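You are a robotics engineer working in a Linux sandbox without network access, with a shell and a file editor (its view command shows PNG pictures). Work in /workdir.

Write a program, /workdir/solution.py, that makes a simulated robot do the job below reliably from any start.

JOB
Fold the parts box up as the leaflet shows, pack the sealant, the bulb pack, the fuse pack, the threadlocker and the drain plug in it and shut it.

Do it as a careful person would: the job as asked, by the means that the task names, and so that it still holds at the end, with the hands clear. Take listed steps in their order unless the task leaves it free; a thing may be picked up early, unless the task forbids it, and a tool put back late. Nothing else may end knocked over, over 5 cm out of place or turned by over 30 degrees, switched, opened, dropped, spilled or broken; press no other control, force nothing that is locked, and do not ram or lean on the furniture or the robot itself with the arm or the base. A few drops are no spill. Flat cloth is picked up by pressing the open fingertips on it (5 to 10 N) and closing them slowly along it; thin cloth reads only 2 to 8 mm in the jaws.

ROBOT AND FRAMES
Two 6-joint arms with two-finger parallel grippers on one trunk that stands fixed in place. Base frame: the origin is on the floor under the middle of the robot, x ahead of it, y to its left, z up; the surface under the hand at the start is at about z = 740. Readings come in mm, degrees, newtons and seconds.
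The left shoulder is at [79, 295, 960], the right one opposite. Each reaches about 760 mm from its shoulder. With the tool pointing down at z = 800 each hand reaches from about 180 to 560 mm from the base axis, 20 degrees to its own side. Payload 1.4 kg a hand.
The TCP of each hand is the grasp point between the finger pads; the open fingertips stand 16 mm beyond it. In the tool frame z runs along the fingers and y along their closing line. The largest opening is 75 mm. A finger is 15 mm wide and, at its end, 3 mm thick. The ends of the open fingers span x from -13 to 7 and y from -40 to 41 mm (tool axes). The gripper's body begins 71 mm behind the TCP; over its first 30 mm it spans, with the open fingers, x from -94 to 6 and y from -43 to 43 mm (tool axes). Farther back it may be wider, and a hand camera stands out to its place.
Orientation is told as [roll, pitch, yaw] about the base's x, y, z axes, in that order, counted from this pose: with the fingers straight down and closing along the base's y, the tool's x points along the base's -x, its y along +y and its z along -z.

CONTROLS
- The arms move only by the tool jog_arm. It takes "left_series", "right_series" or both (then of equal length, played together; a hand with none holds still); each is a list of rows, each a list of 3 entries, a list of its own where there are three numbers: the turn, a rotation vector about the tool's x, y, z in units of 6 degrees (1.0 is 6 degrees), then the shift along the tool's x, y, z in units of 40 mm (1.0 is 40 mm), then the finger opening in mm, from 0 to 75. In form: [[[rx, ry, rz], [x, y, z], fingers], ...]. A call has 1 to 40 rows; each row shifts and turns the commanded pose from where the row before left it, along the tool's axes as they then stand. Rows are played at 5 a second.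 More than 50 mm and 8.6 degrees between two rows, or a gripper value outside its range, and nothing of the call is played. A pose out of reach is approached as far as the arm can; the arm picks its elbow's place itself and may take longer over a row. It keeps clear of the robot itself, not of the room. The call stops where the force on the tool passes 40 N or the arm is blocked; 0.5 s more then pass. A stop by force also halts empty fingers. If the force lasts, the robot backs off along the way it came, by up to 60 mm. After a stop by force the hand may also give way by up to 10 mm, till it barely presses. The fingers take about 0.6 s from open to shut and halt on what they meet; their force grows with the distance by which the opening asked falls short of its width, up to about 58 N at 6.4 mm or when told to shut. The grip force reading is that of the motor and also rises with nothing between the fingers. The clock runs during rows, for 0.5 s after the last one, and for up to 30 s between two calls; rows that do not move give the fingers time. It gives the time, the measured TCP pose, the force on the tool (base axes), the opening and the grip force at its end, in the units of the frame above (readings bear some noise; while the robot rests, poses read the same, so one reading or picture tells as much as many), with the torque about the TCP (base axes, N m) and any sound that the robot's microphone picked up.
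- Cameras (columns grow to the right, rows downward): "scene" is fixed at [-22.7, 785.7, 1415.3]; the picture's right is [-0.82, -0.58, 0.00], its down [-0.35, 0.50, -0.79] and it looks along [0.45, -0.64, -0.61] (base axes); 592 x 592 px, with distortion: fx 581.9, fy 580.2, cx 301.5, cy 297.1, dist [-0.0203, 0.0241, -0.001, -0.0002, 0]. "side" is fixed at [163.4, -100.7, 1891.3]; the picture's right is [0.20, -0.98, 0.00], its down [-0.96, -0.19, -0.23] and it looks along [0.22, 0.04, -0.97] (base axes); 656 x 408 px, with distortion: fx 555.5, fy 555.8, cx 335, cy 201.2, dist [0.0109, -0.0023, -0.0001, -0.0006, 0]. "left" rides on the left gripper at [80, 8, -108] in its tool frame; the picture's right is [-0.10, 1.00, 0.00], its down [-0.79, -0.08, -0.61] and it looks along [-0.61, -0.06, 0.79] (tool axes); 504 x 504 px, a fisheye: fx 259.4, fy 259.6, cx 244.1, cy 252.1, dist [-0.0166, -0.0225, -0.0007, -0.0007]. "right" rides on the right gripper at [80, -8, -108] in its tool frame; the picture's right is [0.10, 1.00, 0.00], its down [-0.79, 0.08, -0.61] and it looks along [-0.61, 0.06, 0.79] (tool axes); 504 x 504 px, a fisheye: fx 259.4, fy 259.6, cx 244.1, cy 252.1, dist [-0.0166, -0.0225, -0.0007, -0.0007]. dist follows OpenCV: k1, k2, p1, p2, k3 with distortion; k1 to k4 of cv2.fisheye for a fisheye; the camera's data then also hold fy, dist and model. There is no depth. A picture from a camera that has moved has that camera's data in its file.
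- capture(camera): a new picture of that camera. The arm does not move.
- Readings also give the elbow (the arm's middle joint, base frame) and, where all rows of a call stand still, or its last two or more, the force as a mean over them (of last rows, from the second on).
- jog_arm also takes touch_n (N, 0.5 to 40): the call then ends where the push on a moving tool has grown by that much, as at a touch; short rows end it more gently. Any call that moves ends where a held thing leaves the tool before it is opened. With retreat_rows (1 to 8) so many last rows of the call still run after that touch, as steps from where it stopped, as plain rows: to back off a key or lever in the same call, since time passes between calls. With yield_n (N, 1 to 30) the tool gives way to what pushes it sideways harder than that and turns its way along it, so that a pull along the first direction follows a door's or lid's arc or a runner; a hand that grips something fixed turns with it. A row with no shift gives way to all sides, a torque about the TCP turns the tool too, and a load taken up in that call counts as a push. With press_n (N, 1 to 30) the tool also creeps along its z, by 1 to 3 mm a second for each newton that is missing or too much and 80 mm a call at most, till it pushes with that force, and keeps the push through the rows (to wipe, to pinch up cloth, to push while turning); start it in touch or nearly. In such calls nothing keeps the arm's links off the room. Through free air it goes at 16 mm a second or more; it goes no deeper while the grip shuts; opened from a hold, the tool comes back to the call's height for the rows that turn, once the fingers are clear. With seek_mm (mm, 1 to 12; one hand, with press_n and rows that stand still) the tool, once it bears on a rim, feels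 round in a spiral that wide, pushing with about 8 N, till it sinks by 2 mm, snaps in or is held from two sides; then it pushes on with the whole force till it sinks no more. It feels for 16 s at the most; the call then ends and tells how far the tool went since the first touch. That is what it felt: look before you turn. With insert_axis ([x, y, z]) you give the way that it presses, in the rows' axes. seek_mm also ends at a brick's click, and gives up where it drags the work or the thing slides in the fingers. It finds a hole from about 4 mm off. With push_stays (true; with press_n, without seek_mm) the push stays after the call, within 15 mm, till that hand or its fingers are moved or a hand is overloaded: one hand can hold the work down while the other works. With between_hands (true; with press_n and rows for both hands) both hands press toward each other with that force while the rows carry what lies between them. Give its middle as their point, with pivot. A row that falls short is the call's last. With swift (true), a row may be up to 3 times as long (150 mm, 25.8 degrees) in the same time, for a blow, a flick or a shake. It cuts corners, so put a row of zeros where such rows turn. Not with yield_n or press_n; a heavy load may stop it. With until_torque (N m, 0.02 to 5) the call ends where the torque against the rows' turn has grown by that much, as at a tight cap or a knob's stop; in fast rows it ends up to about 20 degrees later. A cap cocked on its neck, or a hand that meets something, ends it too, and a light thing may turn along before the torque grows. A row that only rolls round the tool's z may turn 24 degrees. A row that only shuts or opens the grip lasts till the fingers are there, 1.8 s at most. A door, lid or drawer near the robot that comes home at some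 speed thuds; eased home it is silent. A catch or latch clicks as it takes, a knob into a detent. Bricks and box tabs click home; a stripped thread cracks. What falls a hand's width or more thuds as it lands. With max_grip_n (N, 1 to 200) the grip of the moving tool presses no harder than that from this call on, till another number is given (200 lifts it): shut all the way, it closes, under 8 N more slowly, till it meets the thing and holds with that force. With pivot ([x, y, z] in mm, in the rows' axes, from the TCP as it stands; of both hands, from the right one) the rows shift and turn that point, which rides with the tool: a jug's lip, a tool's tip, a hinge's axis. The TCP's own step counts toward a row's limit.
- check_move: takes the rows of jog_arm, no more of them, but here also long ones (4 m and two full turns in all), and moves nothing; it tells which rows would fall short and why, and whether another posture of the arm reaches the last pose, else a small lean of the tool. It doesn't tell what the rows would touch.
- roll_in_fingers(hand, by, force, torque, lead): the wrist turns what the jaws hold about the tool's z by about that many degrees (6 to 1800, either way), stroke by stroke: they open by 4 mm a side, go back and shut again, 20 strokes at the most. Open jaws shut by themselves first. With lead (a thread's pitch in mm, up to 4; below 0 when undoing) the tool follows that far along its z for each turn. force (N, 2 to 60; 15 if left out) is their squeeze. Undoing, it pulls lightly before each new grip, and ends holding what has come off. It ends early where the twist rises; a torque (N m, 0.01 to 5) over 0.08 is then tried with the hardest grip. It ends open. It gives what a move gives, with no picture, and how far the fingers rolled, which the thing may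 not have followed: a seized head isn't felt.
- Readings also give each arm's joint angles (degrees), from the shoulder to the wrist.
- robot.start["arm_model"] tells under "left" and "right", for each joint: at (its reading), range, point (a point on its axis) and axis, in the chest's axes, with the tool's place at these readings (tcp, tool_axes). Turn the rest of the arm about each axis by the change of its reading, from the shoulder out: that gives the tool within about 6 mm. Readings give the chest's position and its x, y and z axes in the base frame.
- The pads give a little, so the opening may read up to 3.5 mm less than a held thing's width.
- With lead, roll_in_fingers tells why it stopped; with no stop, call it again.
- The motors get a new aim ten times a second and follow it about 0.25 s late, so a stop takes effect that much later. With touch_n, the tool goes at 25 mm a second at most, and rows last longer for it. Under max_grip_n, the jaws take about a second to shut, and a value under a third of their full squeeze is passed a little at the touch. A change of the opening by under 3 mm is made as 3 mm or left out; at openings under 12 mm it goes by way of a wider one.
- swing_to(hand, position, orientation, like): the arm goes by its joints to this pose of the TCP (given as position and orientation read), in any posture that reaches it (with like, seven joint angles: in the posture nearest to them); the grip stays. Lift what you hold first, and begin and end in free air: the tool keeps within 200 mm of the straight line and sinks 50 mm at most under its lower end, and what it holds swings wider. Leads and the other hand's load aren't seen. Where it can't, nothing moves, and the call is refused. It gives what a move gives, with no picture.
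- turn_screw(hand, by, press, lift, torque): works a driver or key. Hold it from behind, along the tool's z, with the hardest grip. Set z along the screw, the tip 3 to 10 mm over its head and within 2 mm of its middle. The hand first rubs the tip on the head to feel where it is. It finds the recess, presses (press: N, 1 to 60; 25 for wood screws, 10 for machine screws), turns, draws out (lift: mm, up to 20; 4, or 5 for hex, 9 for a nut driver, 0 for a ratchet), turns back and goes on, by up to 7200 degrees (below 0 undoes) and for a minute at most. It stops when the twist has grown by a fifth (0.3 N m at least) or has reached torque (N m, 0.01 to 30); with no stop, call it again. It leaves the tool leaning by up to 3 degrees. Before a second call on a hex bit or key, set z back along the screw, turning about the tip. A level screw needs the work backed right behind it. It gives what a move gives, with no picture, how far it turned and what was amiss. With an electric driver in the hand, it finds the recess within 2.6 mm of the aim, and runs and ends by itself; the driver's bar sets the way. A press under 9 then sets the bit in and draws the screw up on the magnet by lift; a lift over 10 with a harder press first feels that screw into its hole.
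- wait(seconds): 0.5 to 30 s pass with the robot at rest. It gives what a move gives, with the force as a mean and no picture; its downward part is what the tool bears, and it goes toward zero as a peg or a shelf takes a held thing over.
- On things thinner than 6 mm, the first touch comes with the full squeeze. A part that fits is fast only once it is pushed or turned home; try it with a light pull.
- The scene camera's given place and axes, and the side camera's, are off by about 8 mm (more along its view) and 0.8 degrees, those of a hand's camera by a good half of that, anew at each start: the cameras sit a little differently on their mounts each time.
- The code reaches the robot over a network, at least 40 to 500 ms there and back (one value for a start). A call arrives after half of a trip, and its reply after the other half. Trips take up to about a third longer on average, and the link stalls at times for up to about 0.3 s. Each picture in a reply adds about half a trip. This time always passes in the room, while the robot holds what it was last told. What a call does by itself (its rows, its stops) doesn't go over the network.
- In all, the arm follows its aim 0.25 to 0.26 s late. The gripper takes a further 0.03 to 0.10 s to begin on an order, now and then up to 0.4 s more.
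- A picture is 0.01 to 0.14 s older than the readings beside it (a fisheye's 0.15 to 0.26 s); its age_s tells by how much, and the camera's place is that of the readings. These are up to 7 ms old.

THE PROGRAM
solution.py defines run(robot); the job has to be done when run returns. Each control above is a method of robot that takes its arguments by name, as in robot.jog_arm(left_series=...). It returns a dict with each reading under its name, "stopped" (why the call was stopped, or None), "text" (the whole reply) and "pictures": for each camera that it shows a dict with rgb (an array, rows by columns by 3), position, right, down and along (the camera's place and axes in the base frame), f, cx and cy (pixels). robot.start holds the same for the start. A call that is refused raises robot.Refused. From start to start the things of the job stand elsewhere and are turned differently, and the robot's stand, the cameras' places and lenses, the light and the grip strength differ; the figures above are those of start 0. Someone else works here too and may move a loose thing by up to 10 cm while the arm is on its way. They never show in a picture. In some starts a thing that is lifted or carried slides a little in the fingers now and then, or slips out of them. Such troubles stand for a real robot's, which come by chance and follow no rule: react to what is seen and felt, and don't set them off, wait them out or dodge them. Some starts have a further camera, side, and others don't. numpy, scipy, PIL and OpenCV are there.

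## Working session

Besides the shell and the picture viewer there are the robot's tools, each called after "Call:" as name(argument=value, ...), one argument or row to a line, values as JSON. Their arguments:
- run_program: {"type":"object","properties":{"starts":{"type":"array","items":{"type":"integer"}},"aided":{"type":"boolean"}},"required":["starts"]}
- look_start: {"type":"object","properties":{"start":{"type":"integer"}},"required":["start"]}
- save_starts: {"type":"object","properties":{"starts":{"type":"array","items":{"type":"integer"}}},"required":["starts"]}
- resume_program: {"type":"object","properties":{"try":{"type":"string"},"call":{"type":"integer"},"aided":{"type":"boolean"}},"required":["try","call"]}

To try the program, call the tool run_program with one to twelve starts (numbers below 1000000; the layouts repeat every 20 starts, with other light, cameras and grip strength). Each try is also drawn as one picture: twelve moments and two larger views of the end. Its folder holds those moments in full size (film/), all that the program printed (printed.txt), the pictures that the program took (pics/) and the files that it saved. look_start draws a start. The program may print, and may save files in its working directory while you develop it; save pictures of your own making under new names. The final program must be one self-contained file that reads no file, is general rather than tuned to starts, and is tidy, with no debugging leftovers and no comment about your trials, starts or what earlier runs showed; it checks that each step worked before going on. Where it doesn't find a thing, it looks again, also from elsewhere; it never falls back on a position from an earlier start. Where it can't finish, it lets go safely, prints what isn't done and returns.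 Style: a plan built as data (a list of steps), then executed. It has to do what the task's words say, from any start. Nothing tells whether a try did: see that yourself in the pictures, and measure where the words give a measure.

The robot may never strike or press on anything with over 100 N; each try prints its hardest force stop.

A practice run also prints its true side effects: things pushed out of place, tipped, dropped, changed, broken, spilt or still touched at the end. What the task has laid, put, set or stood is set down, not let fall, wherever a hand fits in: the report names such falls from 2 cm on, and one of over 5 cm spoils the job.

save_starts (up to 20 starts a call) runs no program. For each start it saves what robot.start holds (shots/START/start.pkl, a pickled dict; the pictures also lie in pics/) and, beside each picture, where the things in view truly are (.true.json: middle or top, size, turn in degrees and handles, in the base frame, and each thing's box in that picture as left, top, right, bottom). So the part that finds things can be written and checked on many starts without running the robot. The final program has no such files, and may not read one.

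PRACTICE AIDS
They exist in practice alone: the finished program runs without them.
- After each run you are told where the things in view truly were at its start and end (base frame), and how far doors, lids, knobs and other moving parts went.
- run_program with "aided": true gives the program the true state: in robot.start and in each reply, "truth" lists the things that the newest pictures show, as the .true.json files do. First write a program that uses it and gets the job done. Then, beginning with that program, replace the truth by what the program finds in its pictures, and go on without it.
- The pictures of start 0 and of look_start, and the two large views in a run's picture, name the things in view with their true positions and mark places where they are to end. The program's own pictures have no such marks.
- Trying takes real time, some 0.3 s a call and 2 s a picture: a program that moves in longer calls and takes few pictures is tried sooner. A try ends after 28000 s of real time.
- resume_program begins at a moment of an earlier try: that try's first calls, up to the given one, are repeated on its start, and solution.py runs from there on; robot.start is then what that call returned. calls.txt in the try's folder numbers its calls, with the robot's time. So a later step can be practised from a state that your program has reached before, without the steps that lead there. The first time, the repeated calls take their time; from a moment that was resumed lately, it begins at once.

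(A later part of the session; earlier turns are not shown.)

```bash
cd /workdir; cat solution.py; echo ------; cat dev/bot.py; echo -----; cat dev/kin.py; echo ----; cat dev/col.py; echo; cat dev/dry.py; cat dev/show.py
```

```text
import sys; sys.path.insert(0,'/workdir/dev')
from bot import *
def run(robot):
    b=X(robot)
    try:
        L,R='left','right'
        b.mv(L,tool([0,345,120],0,0,0),75,joint=True,say=0)
        h=lambda z:tool([-10,155,z],70,42)
        b.mv(R,h(50),75,joint=True,say=0)
        b.mv(R,h(8),step=15,say=0)
        b.mv(R,h(-35),step=5);b.look('side')
        b.at[L]=(1,39,16)
        t=lambda y,z,r=25:tool([-10,y,z],0,0,-r,at=b.at[L])
        b.mv(L,[t(343,30),t(343,8)],step=15,say=0)
        b.mv(L,t(343,-4),step=3,say=0)
        b.mv(L,t(312,-4),step=3);b.look('left')
        b.mv(L,t(312,5),step=1.5);b.look('left')
        b.mv(L,t(312,12),step=1.5);b.look('left','scene')
        b.mv(L,t(305,15),step=3);b.look('left','scene')
        b.mv(L,[t(345,15),t(345,40)],step=15,say=0);b.look('left','scene')
        b.at[L]=(1,0,16)
        b.mv(L,t(345,40,35),0,say=0)
        def arc(a,r=33):
            a=np.radians(a);return t(287.6+r*np.cos(a)+3*np.sin(a),1.4+r*np.sin(a)-3*np.cos(a),35)
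        for top in (45,70,90,110,130,150,170):
            b.mv(L,[t(345,3,35),t(325,3,35)],step=15,say=0)
            b.mv(L,[arc(a) for a in range(15,top+1,5)],step=10);b.look('left')
            b.mv(L,[arc(a) for a in range(top,90,-10)]+[t(350,35,35)],step=10,say=0);b.look('left')
        b.wait(20);b.look('left')
    finally: b.save()
------
import sys,pickle,time
from col import *
np.set_printoptions(precision=1,suppress=True,linewidth=200)
def interp(A,B,n):
    rv=Rot.from_matrix(A[:3,:3].T@B[:3,:3]).as_rotvec()
    return [T_(A[:3,:3]@Rot.from_rotvec(rv*k/n).as_matrix(),A[:3,3]+(B[:3,3]-A[:3,3])*k/n) for k in range(1,n+1)]
def nsteps(A,B,step,turn):
    return int(max(1,np.ceil(np.linalg.norm(A[:3,3]-B[:3,3])/step),np.ceil(np.degrees(Rot.from_matrix(A[:3,:3].T@B[:3,:3]).magnitude())/turn)))
def P(p,o): return T_(rmat(o),p)
class Bot:
    def __init__(s,robot):
        s.r=robot;s.last=robot.start;s.log=[('start',None,robot.start)]
        s.cmd={h:tread(s.last,h) for h in SIDE} if 'left_position' in s.last else {}
        s.g={h:75 for h in SIDE};s.truth={}
    def save(s): pickle.dump(s.log,open('log.pkl','wb'))
    def T(s,h): return tread(s.last,h)
    def q(s,h): return qread(s.last,h)
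    def rows(s,h,Ts,gs):
        out=[];A=s.cmd[h]
        for B,g in zip(Ts,gs):
            D=inv(A)@B
            out.append([[float(v) for v in Rot.from_matrix(D[:3,:3]).as_rotvec(degrees=True)/6],[float(v) for v in D[:3,3]/40],float(g)]);A=B
        return out
    def play(s,paths,quiet=False,**k):
        n=max(len(v[0]) for v in paths.values())
        for h,(Ts,gs) in paths.items():
            m=min(ik(h,T)[1] for T in Ts)
            if m<0.5: raise RuntimeError(f'unreachable {h} {m} {[ik(h,T)[0] for T in Ts if ik(h,T)[1]<.5][:1]}')
        for i in range(0,n,40):
            a={}
            for h,(Ts,gs) in paths.items():
                Ts=(Ts+[Ts[-1]]*n)[:n][i:i+40];gs=(gs+[gs[-1]]*n)[:n][i:i+40]
                a[h+'_series']=s.rows(h,Ts,gs);s.cmd[h]=Ts[-1];s.g[h]=gs[-1]
            r=s.r.jog_arm(**a,**k);s.last=r
            s.log.append(('jog',dict(cmd=dict(s.cmd),g=dict(s.g),k=k,h=list(paths)),r))
            for key in list(r):
                if 'out of reach' in key: raise RuntimeError(key+str(r[key]))
            if r['stopped']:
                print('STOP',r['stopped'])
                for h in paths: s.cmd[h]=s.T(h)
                break
        if not quiet:
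            for h in paths: print(len(s.log)-1,h,s.cmd[h][:3,3],'->',r[h+'_position'],r[h+'_orientation'],'F',r[h+'_contact_force'],'w',r[h+'_grip_width'],r.get('sound',''))
        return r
    def path(s,h,Ts,g=None,step=40,turn=7):
        out=[];A=s.cmd[h]
        for B in Ts: out+=interp(A,B,nsteps(A,B,step,turn));A=B
        return out,[s.g[h] if g is None else g]*len(out)
    def go(s,h,T,g=None,step=40,turn=7,**k):
        return s.play({h:s.path(h,T if isinstance(T,list) else [T],g,step,turn)},**k)
    def goj(s,h,T,g=None,**k):
        qa=ik(h,s.cmd[h])[0];qb=ik(h,T)[0]
        n=int(np.abs(qa-qb).max()/4)+1
        return s.go(h,[fk(h,qa+(qb-qa)*i/n) for i in range(1,n+1)],g,step=49,turn=8.4,**k)
    def cap(s,c):
        r=s.r.capture(camera=c);s.log.append(('cap',c,r))
        for t in r.get('truth',[]): s.truth[t['name']]=t
        return r['pictures'][c]
    def wait(s,t=0.5):
        r=s.r.wait(seconds=t);s.last=r;s.log.append(('wait',dict(cmd=dict(s.cmd),g=dict(s.g)),r));return r
def dT(x): return T_(Rot.from_rotvec(x[3:],degrees=True).as_matrix(),x[:3])
CAL0={'left':(np.array([0.09,0.68,-0.27,0.5,0.47,-3.48]),np.array([0.79,-2.75,-4.99,-0.04,-0.21,0.06])),
      'right':(np.array([0.49,-0.1,0.82,-1.41,1.29,2.83]),np.array([2.04,3.91,1.78,0.05,0.04,0.1]))}
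B0=T_(rz(3.2),[379,64,740])
def toread(h,T): return fk(h,ik(h,T)[0]-CAL0[h][0])
def totrue(h,r): return fk(h,qread(r,h)+CAL0[h][0])
def truecam(h,r,c): return totrue(h,r)@inv(tread(r,h))@camT(c)@dT(CAL0[h][1])
SHORT={'left side':'LS','right side':'RS','left front ear':'LFE','right front ear':'RFE','left back ear':'LBE','right back ear':'RBE','front wall':'FW','wall top':'WT','inner wall':'IW','back wall':'BW','lid':'LID','left lid wing':'LW','right lid wing':'RW','lid flap':'FL'}
DB=np.array([.25,.65,.6,.45,.5,.35])
def tool(p,yaw=0,pitch=0,roll=0,at=(1,0,16)):
    """pose with tool point `at` on p; roll tips the fingers toward tool +y, pitch toward tool -x"""
    R=rz(yaw)@ry(-pitch)@rx(roll)@R0
    return T_(R,np.array(p,float)-R@np.array(at,float))
class X(Bot):
    B=B0
    def true(s,h): return fk(h,ik(h,s.T(h))[0]+CAL0[h][0])
    def tip(s,h,at=(1,0,16)): return app(inv(s.B)@s.true(h),at)
    def plan(s,h,Ts,g=None,step=40,turn=7,comp=1,joint=False):
        Ts=[s.B@T for T in (Ts if isinstance(Ts,list) else [Ts])]
        A=s.des.get(h,s.true(h));out=[]
        for B in Ts:
            if joint:
                qa,qb=ik(h,A)[0],ik(h,B)[0];n=int(np.abs(qa-qb).max()/3.5)+1
                out+=[fk(h,qa+(qb-qa)*i/n) for i in range(1,n+1)]
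            else: out+=interp(A,B,nsteps(A,B,step,turn))
            A=B
        q0=ik(h,s.des.get(h,s.true(h)))[0];s.des[h]=A;cm=[];sg=s.sg.get(h,np.zeros(6))
        for T in out:
            q,m=ik(h,T)
            if m<1: raise RuntimeError(f'unreach {h} {q} {app(inv(s.B)@T,[1,0,16])}')
            sg=np.clip(sg+(q-q0)/.15,-1,1);q0=q
            cm.append(fk(h,q-CAL0[h][0]+comp*sg*DB))
        s.sg[h]=sg
        o='left' if h=='right' else 'right';So=spheres(o,ik(o,s.des.get(o,s.true(o)))[0],s.g[o])
        SS=[spheres(h,ik(h,T)[0],max(s.g[h],g or 0)) for T in out]
        a=min(gap(S,So)[0] for S in SS);p=min(plate(S) for S in SS)
        if a<20 or p<15: print(f'   close: arm {a:.0f} plate {p:.0f}')
        fin=[];A=s.cmd[h]
        for B in cm: fin+=interp(A,B,nsteps(A,B,49,8.4));A=B
        gs=[s.g[h] if g is None else g]*len(fin)
        return fin,gs
    def __init__(s,r):
        super().__init__(r);s.des={};s.sg={};s.at={h:(1,0,16) for h in SIDE}
    def mv(s,h,Ts,g=None,step=40,turn=7,comp=1,joint=False,say=True,**k):
        r=s.play({h:s.plan(h,Ts,g,step,turn,comp,joint)},quiet=True,**k)
        if r['stopped']: s.des.pop(h)
        if say: s.say(h)
        return r
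    def mv2(s,L,R,gl=None,gr=None,step=40,turn=7,comp=1,**k):
        r=s.play({'left':s.plan('left',L,gl,step,turn,comp),'right':s.plan('right',R,gr,step,turn,comp)},quiet=True,**k)
        if r['stopped']: s.des={}
        s.say('left');s.say('right')
    def say(s,h):
        r=s.last
        print(len(s.log)-1,h[0],'want',app(inv(s.B)@s.des[h],s.at[h]) if h in s.des else '', 'is',s.tip(h,s.at[h]),'F',np.array(r[h+'_contact_force']),'w',r[h+'_grip_width'],r.get('sound',''))
    def look(s,*cams):
        s.truth={}
        for c in cams or ('side',): s.cap(c)
        t=s.truth.get('parts box')
        print('   #',len(s.log)-1,{SHORT[n[10:]]:round(v['now']) for n,v in s.truth.items() if 'now' in v and abs(v['now'])>.5},t and (t['centre'],t['yaw'],t['tilt']))

def plate(S): return boxgap(np.delete(S,[34,35],0),np.array([-200,-430,800]),np.array([150,430,850]))[0]
-----
import numpy as np, cv2
from scipy.spatial.transform import Rotation as Rot
R0=np.diag([-1.,1,-1])
SIDE={'left':1,'right':-1}
LIM=np.array([[-148,173],[-88,118],[2,175],[-88,88],[2,178],[-118,118.]])
L1,L2,ELB,L3,L4,OFF=264.,252.24,13.76,74.0,166.3,44.0
def rx(a): a=np.radians(a);c,s=np.cos(a),np.sin(a);return np.array([[1,0,0],[0,c,-s],[0,s,c]])
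def ry(a): a=np.radians(a);c,s=np.cos(a),np.sin(a);return np.array([[c,0,s],[0,1,0],[-s,0,c]])
def rz(a): a=np.radians(a);c,s=np.cos(a),np.sin(a);return np.array([[c,-s,0],[s,c,0],[0,0,1]])
def rmat(o): return rz(o[2])@ry(o[1])@rx(o[0])@R0
def rpy(R): return Rot.from_matrix(R@R0).as_euler('xyz',degrees=True)
def T_(R=np.eye(3),p=(0,0,0)):
    T=np.eye(4);T[:3,:3]=R;T[:3,3]=p;return T
def inv(T): return T_(T[:3,:3].T,-T[:3,:3].T@T[:3,3])
def app(T,P): return np.asarray(P,float)@T[:3,:3].T+T[:3,3]
def fk(h,q,all=False):
    s=SIDE[h]
    A=rz(-s*q[0]); p0=np.array([60,300.*s,960])+A@[20,0,0]
    p1=p0+A@ry(q[1])@[0,0,L1]
    p2=p1+A@ry(q[1]+q[2]-ELB)@[0,0,L2]
    B=A@ry(q[1]+q[2]+q[3])
    p3=p2+B@[0,0,L3]
    R=B@rx(-s*(q[4]-90))@rz(-s*q[5])
    T=T_(R,p3+R@[OFF,0,L4])
    return (T,[p0,p1,p2,p3],B) if all else T
def ik(h,T):
    s=SIDE[h];R=T[:3,:3]
    w=T[:3,3]-R@[OFF,0,L4]-[60,300.*s,960]
    psi=np.degrees(np.arctan2(w[1],w[0]))
    Rl=rz(-psi)@R; z=Rl[:,2]
    lat=np.degrees(np.arcsin(np.clip(z[1],-1,1)))
    pit=np.degrees(np.arctan2(z[0],z[2]))%360
    M=(ry(pit)@rx(-lat)).T@Rl
    roll=np.degrees(np.arctan2(M[1,0],M[0,0]))
    r=np.hypot(w[0],w[1])-20-L3*np.sin(np.radians(pit)); u=w[2]-L3*np.cos(np.radians(pit))
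    c=(r*r+u*u-L1*L1-L2*L2)/(2*L1*L2)
    over=max(0,np.hypot(r,u)-L1-L2)
    e=np.arccos(np.clip(c,-1,1))
    q2=np.degrees(np.arctan2(r,u)-np.arctan2(L2*np.sin(e),L1+L2*np.cos(e)))
    q3=np.degrees(e)+ELB
    q=np.array([-s*psi,q2,q3,pit-q2-q3,90+s*lat,-s*roll])
    m=min((q-LIM[:,0]).min(),(LIM[:,1]-q).min(),(q3-ELB-15)-over)
    return q,m
def qread(r,h):
    q=r[h+'_joint angles'];return np.array(q[:2]+q[3:],float)
def tread(r,h): return T_(rmat(r[h+'_orientation']),r[h+'_position'])
def camT(c): return T_(np.array([c['right'],c['down'],c['along']],float).T,c['position'])
def project(c,P):
    x,y,z=P[...,0],P[...,1],P[...,2];d=c['dist']
    if c['model']=='fisheye':
        r=np.hypot(x,y)+1e-9;t=np.arctan2(r,z);t2=t*t
        k=t*(1+t2*(d[0]+t2*(d[1]+t2*(d[2]+t2*d[3]))))/r
        u,v=x*k,y*k
    else:
        x,y=x/z,y/z;r2=x*x+y*y;k=1+r2*(d[0]+r2*(d[1]+r2*d[4]))
        u=x*k+2*d[2]*x*y+d[3]*(r2+2*x*x);v=y*k+d[2]*(r2+2*y*y)+2*d[3]*x*y
    return np.stack([c['f']*u+c['cx'],c['fy']*v+c['cy']],-1)
def rays(c,uv):
    uv=np.asarray(uv,float);u=(uv[...,0]-c['cx'])/c['f'];v=(uv[...,1]-c['cy'])/c['fy'];d=c['dist']
    if c['model']=='fisheye':
        r=np.hypot(u,v)+1e-9;t=r.copy()
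        for _ in range(12):
            t2=t*t;t=np.minimum(r/(1+t2*(d[0]+t2*(d[1]+t2*(d[2]+t2*d[3])))),1.6)
        return np.stack([u/r*np.sin(t),v/r*np.sin(t),np.cos(t)],-1)
    x,y=u,v
    for _ in range(6):
        r2=x*x+y*y;k=1+r2*(d[0]+r2*(d[1]+r2*d[4]))
        x,y=(u-2*d[2]*x*y-d[3]*(r2+2*x*x))/k,(v-d[2]*(r2+2*y*y)-2*d[3]*x*y)/k
    P=np.stack([x,y,np.ones_like(x)],-1);return P/np.linalg.norm(P,axis=-1,keepdims=True)
----
from kin import *
def line(a,b,n,r): return [[*(np.array(a,float)+(np.array(b,float)-a)*k/(n-1)),r] for k in range(n)]
def hand_spheres(g,s):
    S=[]
    for e in (-1,1):
        y=lambda v:e*(g/2+v)
        S+=[[1,y(1),12,5],[-2,y(3),0,8],[-1,y(6),-16,9],[-22,y(6),-16,9],[-5,y(13),-38,13],[-30,y(13),-40,13],[-55,y(13),-48,10],[-82,y(13),-55,11]]
    S+=[[x,y,-70,15] for x in (-7,-44,-81) for y in (-33,0,33)]
    S+=[[-82,0,-98,17]]
    S+=line((-44,0,-105),(-44,0,-165),3,30)
    S+=line((0,0,-123),(60,7*s,-123),4,8)+[[88,8*s,-120,20]]
    return np.array(S)
def spheres(h,q,g):
    T,p,B=fk(h,q,True);S=hand_spheres(g,SIDE[h])
    out=[np.c_[app(T,S[:,:3]),S[:,3]]]
    A=rz(-SIDE[h]*q[0])@ry(q[1]+q[2])
    e=p[1]+A@[-60,0,0]
    out.append(np.array(line(p[0],p[1],6,36)+line(e,p[2],7,30)+[[*(p[2]+B@[-40,0,35]),30],[*(p[3]+B@[-50,0,0]),32],[*(p[3]+B@[-72,0,0]),32],[*(p[2]+B@[0,0,35]),28]]))
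    return np.vstack(out)
def gap(A,B):
    d=np.linalg.norm(A[:,None,:3]-B[None,:,:3],axis=-1)-A[:,None,3]-B[None,:,3]
    return d.min(),np.unravel_index(d.argmin(),d.shape)
def boxgap(A,lo,hi):
    d=np.linalg.norm(np.maximum(0,np.maximum(lo-A[:,:3],A[:,:3]-hi)),axis=1)-A[:,3];return d.min(),d.argmin()

import sys,runpy,os
from bot import *
class Fake:
    class Refused(Exception): pass
    def __init__(s,i):
        s.start=pickle.load(open(f'/workdir/shots/{i}/start.pkl','rb'));s.T={h:tread(s.start,h) for h in SIDE};s.g={h:75 for h in SIDE}
    def rep(s):
        r={'stopped':None,'text':'','clock':0,'pictures':s.start['pictures']}
        for h in SIDE: r.update({h+'_position':s.T[h][:3,3],h+'_orientation':rpy(s.T[h][:3,:3]),h+'_contact_force':[0,0,0],h+'_grip_width':s.g[h]})
        return r
    def jog_arm(s,**k):
        for h in SIDE:
            for t,p,g in k.get(h+'_series',[]): s.T[h]=s.T[h]@T_(Rot.from_rotvec(np.array(t)*6,degrees=True).as_matrix(),np.array(p)*40);s.g[h]=g
        return s.rep()
    def capture(s,camera): return s.rep()
    def wait(s,seconds): return s.rep()
os.chdir('/tmp');Bot.save=lambda s:None;X.look=lambda s,*a:None
runpy.run_path('/workdir/solution.py')['run'](Fake(int(sys.argv[1]) if len(sys.argv)>1 else 0))
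import sys,pickle,cv2,numpy as np,glob
run=sorted(glob.glob('/workdir/runs/*'))[-1] if sys.argv[1]=='-' else sorted(glob.glob('/workdir/runs/'+sys.argv[1]+'*'))[-1]
log=pickle.load(open(run+'/log.pkl','rb'));cams=sys.argv[2].split(',')
lo=int(sys.argv[3]) if len(sys.argv)>3 else 0;hi=int(sys.argv[4]) if len(sys.argv)>4 else 9999
W=int(sys.argv[5]) if len(sys.argv)>5 else 380
ims=[]
for i,(k,a,r) in enumerate(log):
    if k=='cap' and a in cams and lo<=i<=hi:
        m=r['pictures'][a]['rgb'][:,:,::-1]
        if a=='scene' and 'start0' in run: m=m[170:480,170:480]
        if a=='side' and 'start0' in run: m=m[70:340,120:390]
        if a in('left','right'): m=m[:400,52:452][::-1,::-1]
        m=cv2.resize(m,(W,W),interpolation=cv2.INTER_CUBIC).copy();cv2.putText(m,f'{i} {a}',(5,18),0,.6,(0,0,255),2);ims.append(m)
n=max(1,min(len(ims),1560//W))
while len(ims)%n: ims.append(ims[0]*0)
cv2.imwrite('/workdir/v/m.png',np.vstack([np.hstack(ims[i:i+n]) for i in range(0,len(ims),n)]))
```

Call:
run_program(
  starts=[0],
  aided=true,
)

```text
start 0: the program ran to its end; ended at 120 s after 58 calls; force stops 0; side effects: kit box lid is still touched; picture: runs/015_start0/film.png
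truly, at the start (base frame, mm): parts box middle [379.0, 64.0, 741.0], turned 3.0 degrees; sealant middle [486.0, -311.0, 751.0], turned 105.0 degrees; parts box inside top [379.0, 66.0, 743.0], turned 3.0 degrees; bulb pack middle [421.0, -202.0, 751.0], turned 12.0 degrees; fuse pack middle [570.0, -217.0, 749.0], turned -45.0 degrees; threadlocker middle [595.0, 478.0, 750.0], turned -70.0 degrees; drain plug middle [497.0, 384.0, 751.0], turned 11.0 degrees; parts box back wall middle [373.0, 172.0, 741.0], turned to -0.0 degrees (shut 90.0, open 0.0); parts box lid middle [367.0, 275.0, 741.0], turned to 0.0 degrees (shut 90.0, open 0.0); parts box left lid wing middle [250.0, 272.0, 741.0], turned to 0.0 degrees (shut 90.0, open 0.0); parts box left back ear middle [245.0, 164.0, 741.0], turned to 0.0 degrees (shut 90.0, open 0.0); parts box lid flap middle [362.0, 373.0, 741.0], turned to 0.0 degrees (shut 90.0, open 0.0); parts box right lid wing middle [484.0, 285.0, 741.0], turned to 0.0 degrees (shut 90.0, open 0.0); parts box right back ear middle [501.0, 179.0, 741.0], turned to 0.0 degrees (shut 90.0, open 0.0); parts box left side middle [251.0, 57.0, 741.0], turned to 0.0 degrees (shut 90.0, open 0.0); parts box right side middle [507.0, 71.0, 741.0], turned to 0.0 degrees (shut 90.0, open 0.0)
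truly, at the end (base frame, mm): parts box middle [381.0, 72.0, 742.0], turned 2.0 degrees; sealant middle [486.0, -311.0, 751.0], turned 105.0 degrees; parts box inside top [381.0, 74.0, 743.0], turned 2.0 degrees; bulb pack middle [421.0, -202.0, 751.0], turned 12.0 degrees; fuse pack middle [570.0, -217.0, 749.0], turned -45.0 degrees; threadlocker middle [595.0, 478.0, 750.0], turned -70.0 degrees; drain plug middle [497.0, 384.0, 751.0], turned 11.0 degrees; parts box lid middle [372.0, 284.0, 741.0], turned to 0.0 degrees (shut 90.0, open 0.0); parts box back wall middle [376.0, 181.0, 741.0], turned to -0.0 degrees (shut 90.0, open 0.0); parts box lid flap middle [367.0, 382.0, 741.0], turned to 0.0 degrees (shut 90.0, open 0.0); parts box left lid wing middle [254.0, 282.0, 742.0], turned to 0.0 degrees (shut 90.0, open 0.0); parts box right lid wing middle [489.0, 292.0, 742.0], turned to 0.0 degrees (shut 90.0, open 0.0); parts box left back ear middle [248.0, 174.0, 742.0], turned to 0.0 degrees (shut 90.0, open 0.0); parts box right back ear middle [504.0, 185.0, 742.0], turned to -0.0 degrees (shut 90.0, open 0.0); parts box left side middle [253.0, 67.0, 742.0], turned to 0.0 degrees (shut 90.0, open 0.0); parts box right side middle [509.0, 78.0, 742.0], turned to 0.0 degrees (shut 90.0, open 0.0)
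truly, parts that move: parts box back wall turns from 90 (shut) to 0 (open) degrees: -0 at the start, -0 to -0 on the way, -0 at the end; parts box lid turns from 90 (shut) to 0 (open) degrees: 0 at the start, 0 to 0 on the way, 0 at the end; parts box left lid wing turns from 90 (shut) to 0 (open) degrees: 0 at the start, 0 to 0 on the way, 0 at the end; parts box left back ear turns from 90 (shut) to 0 (open) degrees: 0 at the start, 0 to 0 on the way, 0 at the end; parts box lid flap turns from 90 (shut) to 0 (open) degrees: 0 at the start, 0 to 0 on the way, 0 at the end; parts box right lid wing turns from 90 (shut) to 0 (open) degrees: 0 at the start, 0 to 0 on the way, 0 at the end; parts box right back ear turns from 90 (shut) to 0 (open) degrees: 0 at the start, 0 to 0 on the way, -0 at the end; parts box left side turns from 90 (shut) to 0 (open) degrees: 0 at the start, 0 to 0 on the way, 0 at the end
4 r want [-10. 155. -35.] is [  2.7 183.7   6.3] F [-2.1 -5.   6.3] w 75.1 
   # 5 {} ([381.0, 76.0, 742.0], 2.0, 0)
8 l want [-10. 312.  -4.] is [ -7.5 318.6   0.9] F [2.7 3.8 1.5] w 75.1 
   # 9 {} ([380.0, 75.0, 742.0], 2.0, 0)
10 l want [-10. 312.   5.] is [-11.4 313.5   4.7] F [-0.8 -0.2 -1.9] w 75.1 
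   # 11 {} ([380.0, 75.0, 742.0], 2.0, 0)
12 l want [-10. 312.  12.] is [ -9.2 313.4  12.6] F [ 0.6  0.6 -2.5] w 75.1 
   # 14 {} ([380.0, 75.0, 742.0], 2.0, 0)
15 l want [-10. 305.  15.] is [-11.7 304.5  14.2] F [ 3.   2.  -1.2] w 75.1 
   # 17 {} ([380.0, 75.0, 742.0], 2.0, 0)
   # 20 {} ([380.0, 75.0, 742.0], 2.0, 0)
23 l want [-10.  313.1  22.6] is [-13.2 312.   21.8] F [ 4.5  3.1 -1.7] w 0.0 
   # 24 {} ([381.0, 74.0, 742.0], 2.0, 0)
   # 26 {} ([381.0, 74.0, 742.0], 2.0, 0)
28 l want [-10.  301.7  31.4] is [-12.4 300.6  29.6] F [ 1.   2.7 -2.1] w 0.0 
   # 29 {} ([381.0, 74.0, 742.0], 2.0, 0)
   # 31 {} ([381.0, 74.0, 742.0], 2.0, 0)
33 l want [-10.  290.6  34.4] is [-11.1 290.   34.4] F [ 2.7  2.5 -1.4] w 0.0 
   # 34 {} ([381.0, 73.0, 742.0], 2.0, 0)
   # 36 {} ([381.0, 73.0, 742.0], 2.0, 0)
38 l want [-10.  279.1  33.4] is [-11.3 279.4  33.2] F [ 2.8  3.1 -1.2] w 0.0 
   # 39 {} ([381.0, 73.0, 742.0], 2.0, 0)
   # 41 {} ([381.0, 73.0, 742.0], 2.0, 0)
43 l want [-10.  268.7  28.6] is [-12.  270.   27.8] F [ 2.7  2.2 -1. ] w 0.0 
   # 44 {} ([381.0, 73.0, 742.0], 2.0, 0)
   # 46 {} ([381.0, 73.0, 742.0], 2.0, 0)
48 l want [-10.  260.5  20.5] is [-11.3 261.1  21.2] F [-1.5 -0.8  2. ] w 0.0 
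   # 49 {} ([381.0, 73.0, 742.0], 2.0, 0)
   # 51 {} ([381.0, 73.0, 742.0], 2.0, 0)
53 l want [-10.  255.6  10.1] is [-10.2 255.7  10.7] F [-0.6  0.8  1.7] w 0.0 
   # 54 {} ([381.0, 72.0, 742.0], 2.0, 0)
   # 56 {} ([381.0, 72.0, 742.0], 2.0, 0)
   # 58 {} ([381.0, 72.0, 742.0], 2.0, 0)
```

```bash
cd /workdir/dev; python3 show.py 015 left,scene 0 30 380; head -30 ../runs/015_start0/printed.txt
```

```text
4 r want [-10. 155. -35.] is [  2.7 183.7   6.3] F [-2.1 -5.   6.3] w 75.1 
   # 5 {} ([381.0, 76.0, 742.0], 2.0, 0)
8 l want [-10. 312.  -4.] is [ -7.5 318.6   0.9] F [2.7 3.8 1.5] w 75.1 
   # 9 {} ([380.0, 75.0, 742.0], 2.0, 0)
10 l want [-10. 312.   5.] is [-11.4 313.5   4.7] F [-0.8 -0.2 -1.9] w 75.1 
   # 11 {} ([380.0, 75.0, 742.0], 2.0, 0)
12 l want [-10. 312.  12.] is [ -9.2 313.4  12.6] F [ 0.6  0.6 -2.5] w 75.1 
   # 14 {} ([380.0, 75.0, 742.0], 2.0, 0)
15 l want [-10. 305.  15.] is [-11.7 304.5  14.2] F [ 3.   2.  -1.2] w 75.1 
   # 17 {} ([380.0, 75.0, 742.0], 2.0, 0)
   # 20 {} ([380.0, 75.0, 742.0], 2.0, 0)
23 l want [-10.  313.1  22.6] is [-13.2 312.   21.8] F [ 4.5  3.1 -1.7] w 0.0 
   # 24 {} ([381.0, 74.0, 742.0], 2.0, 0)
   # 26 {} ([381.0, 74.0, 742.0], 2.0, 0)
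28 l want [-10.  301.7  31.4] is [-12.4 300.6  29.6] F [ 1.   2.7 -2.1] w 0.0 
   # 29 {} ([381.0, 74.0, 742.0], 2.0, 0)
   # 31 {} ([381.0, 74.0, 742.0], 2.0, 0)
33 l want [-10.  290.6  34.4] is [-11.1 290.   34.4] F [ 2.7  2.5 -1.4] w 0.0 
   # 34 {} ([381.0, 73.0, 742.0], 2.0, 0)
   # 36 {} ([381.0, 73.0, 742.0], 2.0, 0)
38 l want [-10.  279.1  33.4] is [-11.3 279.4  33.2] F [ 2.8  3.1 -1.2] w 0.0 
   # 39 {} ([381.0, 73.0, 742.0], 2.0, 0)
   # 41 {} ([381.0, 73.0, 742.0], 2.0, 0)
43 l want [-10.  268.7  28.6] is [-12.  270.   27.8] F [ 2.7  2.2 -1. ] w 0.0 
   # 44 {} ([381.0, 73.0, 742.0], 2.0, 0)
   # 46 {} ([381.0, 73.0, 742.0], 2.0, 0)
48 l want [-10.  260.5  20.5] is [-11.3 261.1  21.2] F [-1.5 -0.8  2. ] w 0.0 
   # 49 {} ([381.0, 73.0, 742.0], 2.0, 0)
   # 51 {} ([381.0, 73.0, 742.0], 2.0, 0)
53 l want [-10.  255.6  10.1] is [-10.2 255.7  10.7] F [-0.6  0.8  1.7] w 0.0 
```

View /workdir/v/m.png

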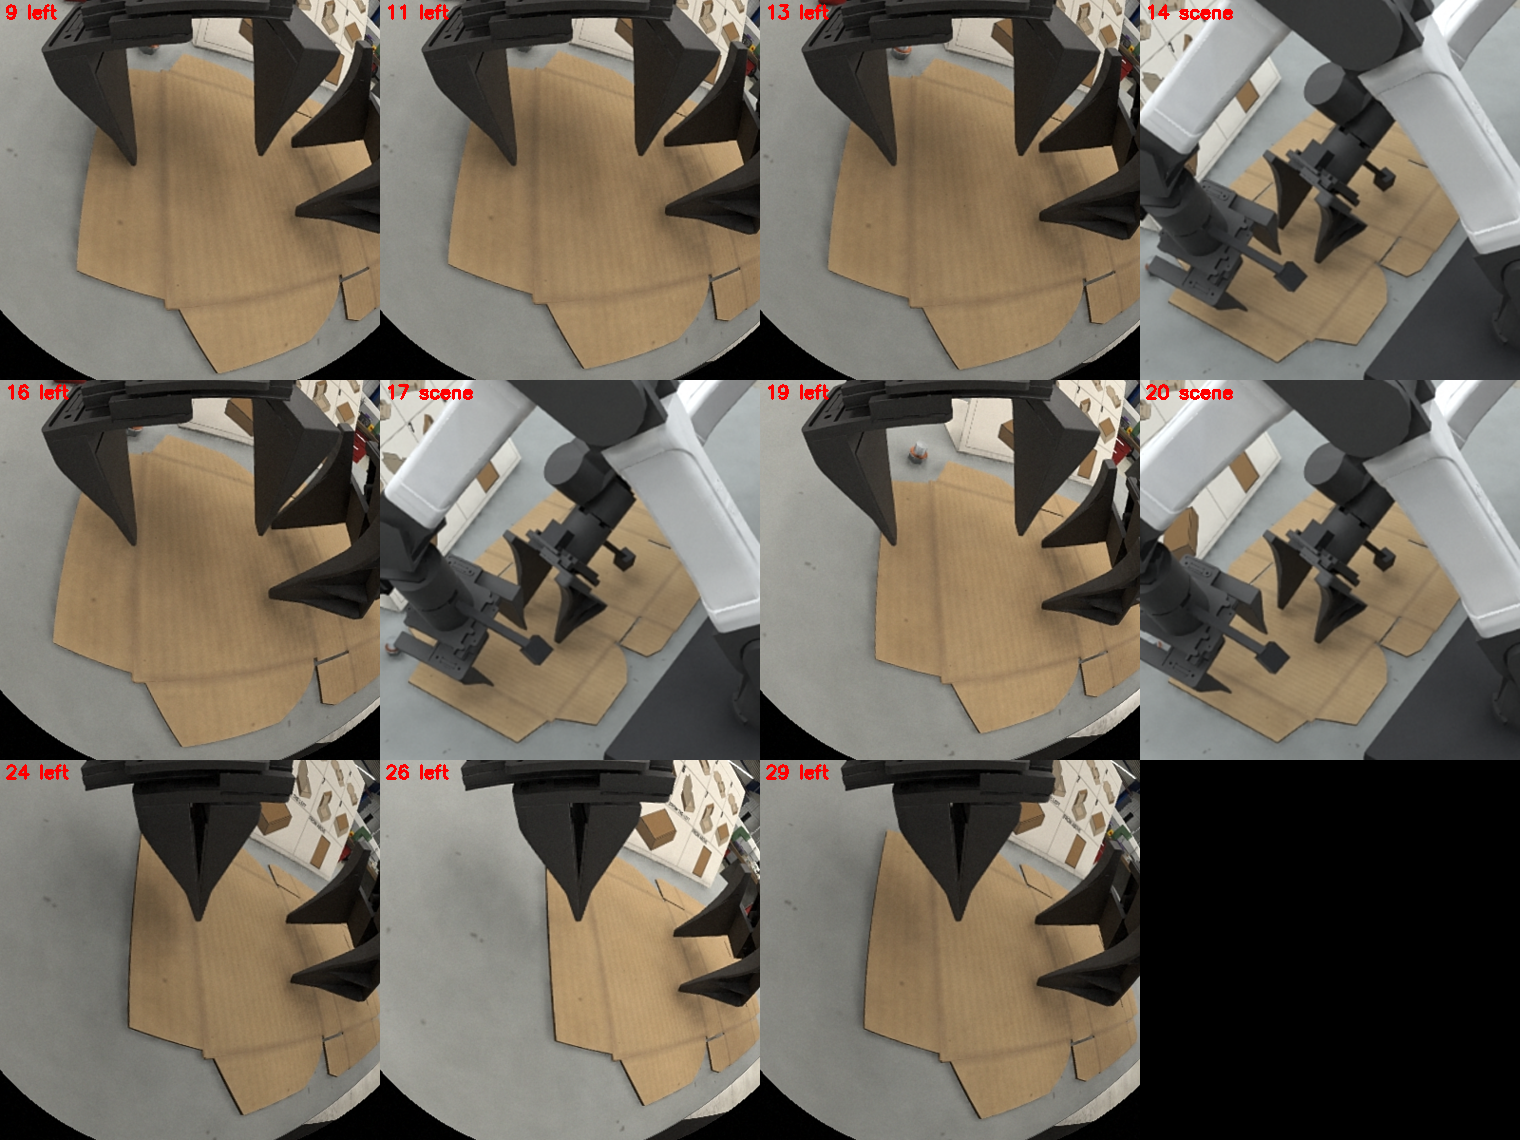

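```bash
cd /workdir/dev; cat > an4.py <<'E'
from bot import *
import glob
def jac(h,q):
    T=fk(h,q);J=np.zeros((6,6))
    for i in range(6):
        d=np.zeros(6);d[i]=1e-3;U=fk(h,q+d)
        J[:3,i]=(U[:3,3]-T[:3,3])/1000/np.radians(1e-3);J[3:,i]=Rot.from_matrix(U[:3,:3]@T[:3,:3].T).as_rotvec()/np.radians(1e-3)
    return J
X_=[];Y=[];Q=[]
for f in sorted(glob.glob('../runs/*/log.pkl')):
    for k,a,r in pickle.load(open(f,'rb')):
        if k in('jog','wait') and not r['stopped'] and a and 'cmd' in a:
            for h in SIDE:
                if h+'_position' not in r: continue
                q,m=ik(h,tread(r,h));qc,m2=ik(h,a['cmd'][h])
                if min(m,m2)<1: continue
                w=np.r_[r[h+'_contact_force'],r[h+'_moment']]
                X_.append(np.radians(q-qc));Y.append(jac(h,q).T@w);Q.append(q)
X_=np.array(X_);Y=np.array(Y);print(len(Y))
np.set_printoptions(precision=3)
for i in range(6):
    ok=np.ones(len(Y),bool)
    for _ in range(4):
        A=np.c_[X_[:,i],np.ones(len(Y))];c=np.linalg.lstsq(A[ok],Y[ok,i],rcond=None)[0];e=Y[:,i]-A@c;ok=abs(e)<3*e[ok].std()
    print(i,c,e[ok].std(),ok.mean(),np.degrees(np.percentile(X_[:,i],[1,25,50,75,99])))
E
python3 an4.py
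```

```text
849
0 [0.946 0.019] 0.3089378667127256 0.967020023557126 [-10.3    -0.331  -0.104   0.221   0.581]
1 [50.403 -0.102] 0.9956317324329784 0.9540636042402827 [-11.113  -1.056  -0.612   0.57    2.658]
2 [ 0.791 -0.027] 1.1359818096175083 1.0 [-5.243 -0.84  -0.086  0.437 21.429]
3 [6.71  0.159] 0.7364558433921748 0.9929328621908127 [-9.781 -0.213  0.179  0.602  5.287]
4 [ 3.479 -0.036] 0.16531681556223884 0.9846878680800942 [-2.001 -0.489  0.008  0.392  2.076]
5 [-0.022  0.05 ] 0.11940980004326922 0.9764428739693758 [ -1.19   -0.156   0.323   0.6   135.914]
```

```bash
cd /workdir/dev; cat >> an4.py <<'E'
good=(abs(np.degrees(X_)).max(1)<9)&(abs(np.degrees(X_[:,0]))<3)
im=np.full((700,1500,3),255,np.uint8)
for i in range(6):
    x=np.degrees(X_[good,i]);y=Y[good,i]
    ok=np.ones(len(y),bool)
    for _ in range(6):
        A=np.c_[np.radians(x),np.ones(len(y))];c=np.linalg.lstsq(A[ok],y[ok],rcond=None)[0];e=y-A@c;ok=abs(e)<2.5*e[ok].std()
    print(i,c,e[ok].std(),ok.mean())
    sx=240/abs(x).max();sy=165/abs(y).max();ox=250+500*(i%3);oy=175+350*(i//3)
    cv2.line(im,(ox-240,oy),(ox+240,oy),(200,200,200));cv2.line(im,(ox,oy-165),(ox,oy+165),(200,200,200))
    for a,b in zip(x,y): cv2.circle(im,(int(ox+a*sx),int(oy-b*sy)),1,(0,0,200),-1)
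    cv2.putText(im,f'J{i+1} x{abs(x).max():.1f} y{abs(y).max():.2f}',(ox-240,oy-150),0,.6,(0,0,0))
cv2.imwrite('../v/m.png',im)
E
python3 an4.py | tail -6
```

```text
0 [19.915  0.019] 0.2507957115180717 0.9265687583444593
1 [57.449 -0.106] 0.8800825677232007 0.9919893190921228
2 [66.759  0.097] 0.35208378047633015 0.8611481975967957
3 [9.188 0.124] 0.638521202170114 0.9639519359145527
4 [ 2.259 -0.052] 0.15595402686469953 0.9612817089452603
5 [2.321 0.058] 0.10619389471447332 0.9492656875834445
```

View /workdir/v/m.png

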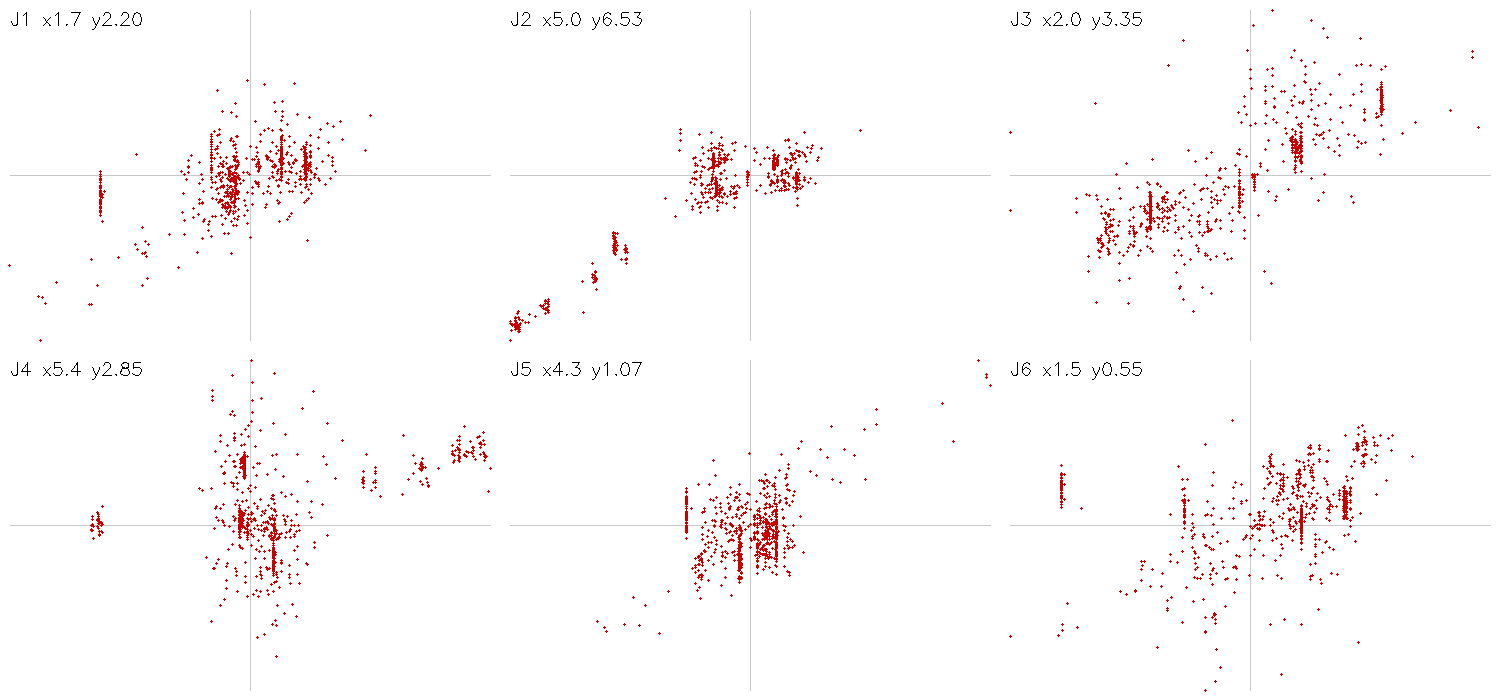

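```bash
cd /workdir/dev; cat >> bot.py <<'E'
KJ=np.array([80,80,80,12,12,10.])
def jacp(h,q,at):
    p=app(fk(h,q),at);return np.array([(app(fk(h,q+d*1e-3),at)-p)/1000/np.radians(1e-3) for d in np.eye(6)]).T
def lean(s,h,F,n=4,at=None,say=True):
    """keep the wanted pose and lean on it with F (box axes, N)"""
    q=ik(h,s.des[h])[0];at=s.at[h] if at is None else at
    dq=np.degrees(jacp(h,q,at).T@(s.B[:3,:3]@np.array(F,float))/KJ)
    T=fk(h,q-CAL0[h][0]+dq+np.sign(dq)*DB*np.minimum(1,abs(dq)))
    Ts=interp(s.cmd[h],T,max(n,nsteps(s.cmd[h],T,20,4)));s.play({h:(Ts,[s.g[h]]*len(Ts))},quiet=True)
    if say: s.say(h);print('   dq want',dq,'got',ik(h,s.cmd[h])[0]-ik(h,s.T(h))[0])
X.lean=lean
E
cd ..; python3 - <<'E'
s=open('solution.py').read()
s=s.replace("b.mv(R,h(-35),step=5);b.look('side')","b.mv(R,h(1),step=3);b.lean(R,[0,0,-10]);b.lean(R,[0,0,-20]);b.look('side')")
s=s.replace("t(343,30),t(343,8)","t(347,30),t(347,8)").replace("t(343,-4)","t(347,-4)")
open('solution.py','w').write(s)
E
cd dev; python3 dry.py | grep -i -E "close|error|unre"
```

```text
(no output)
```

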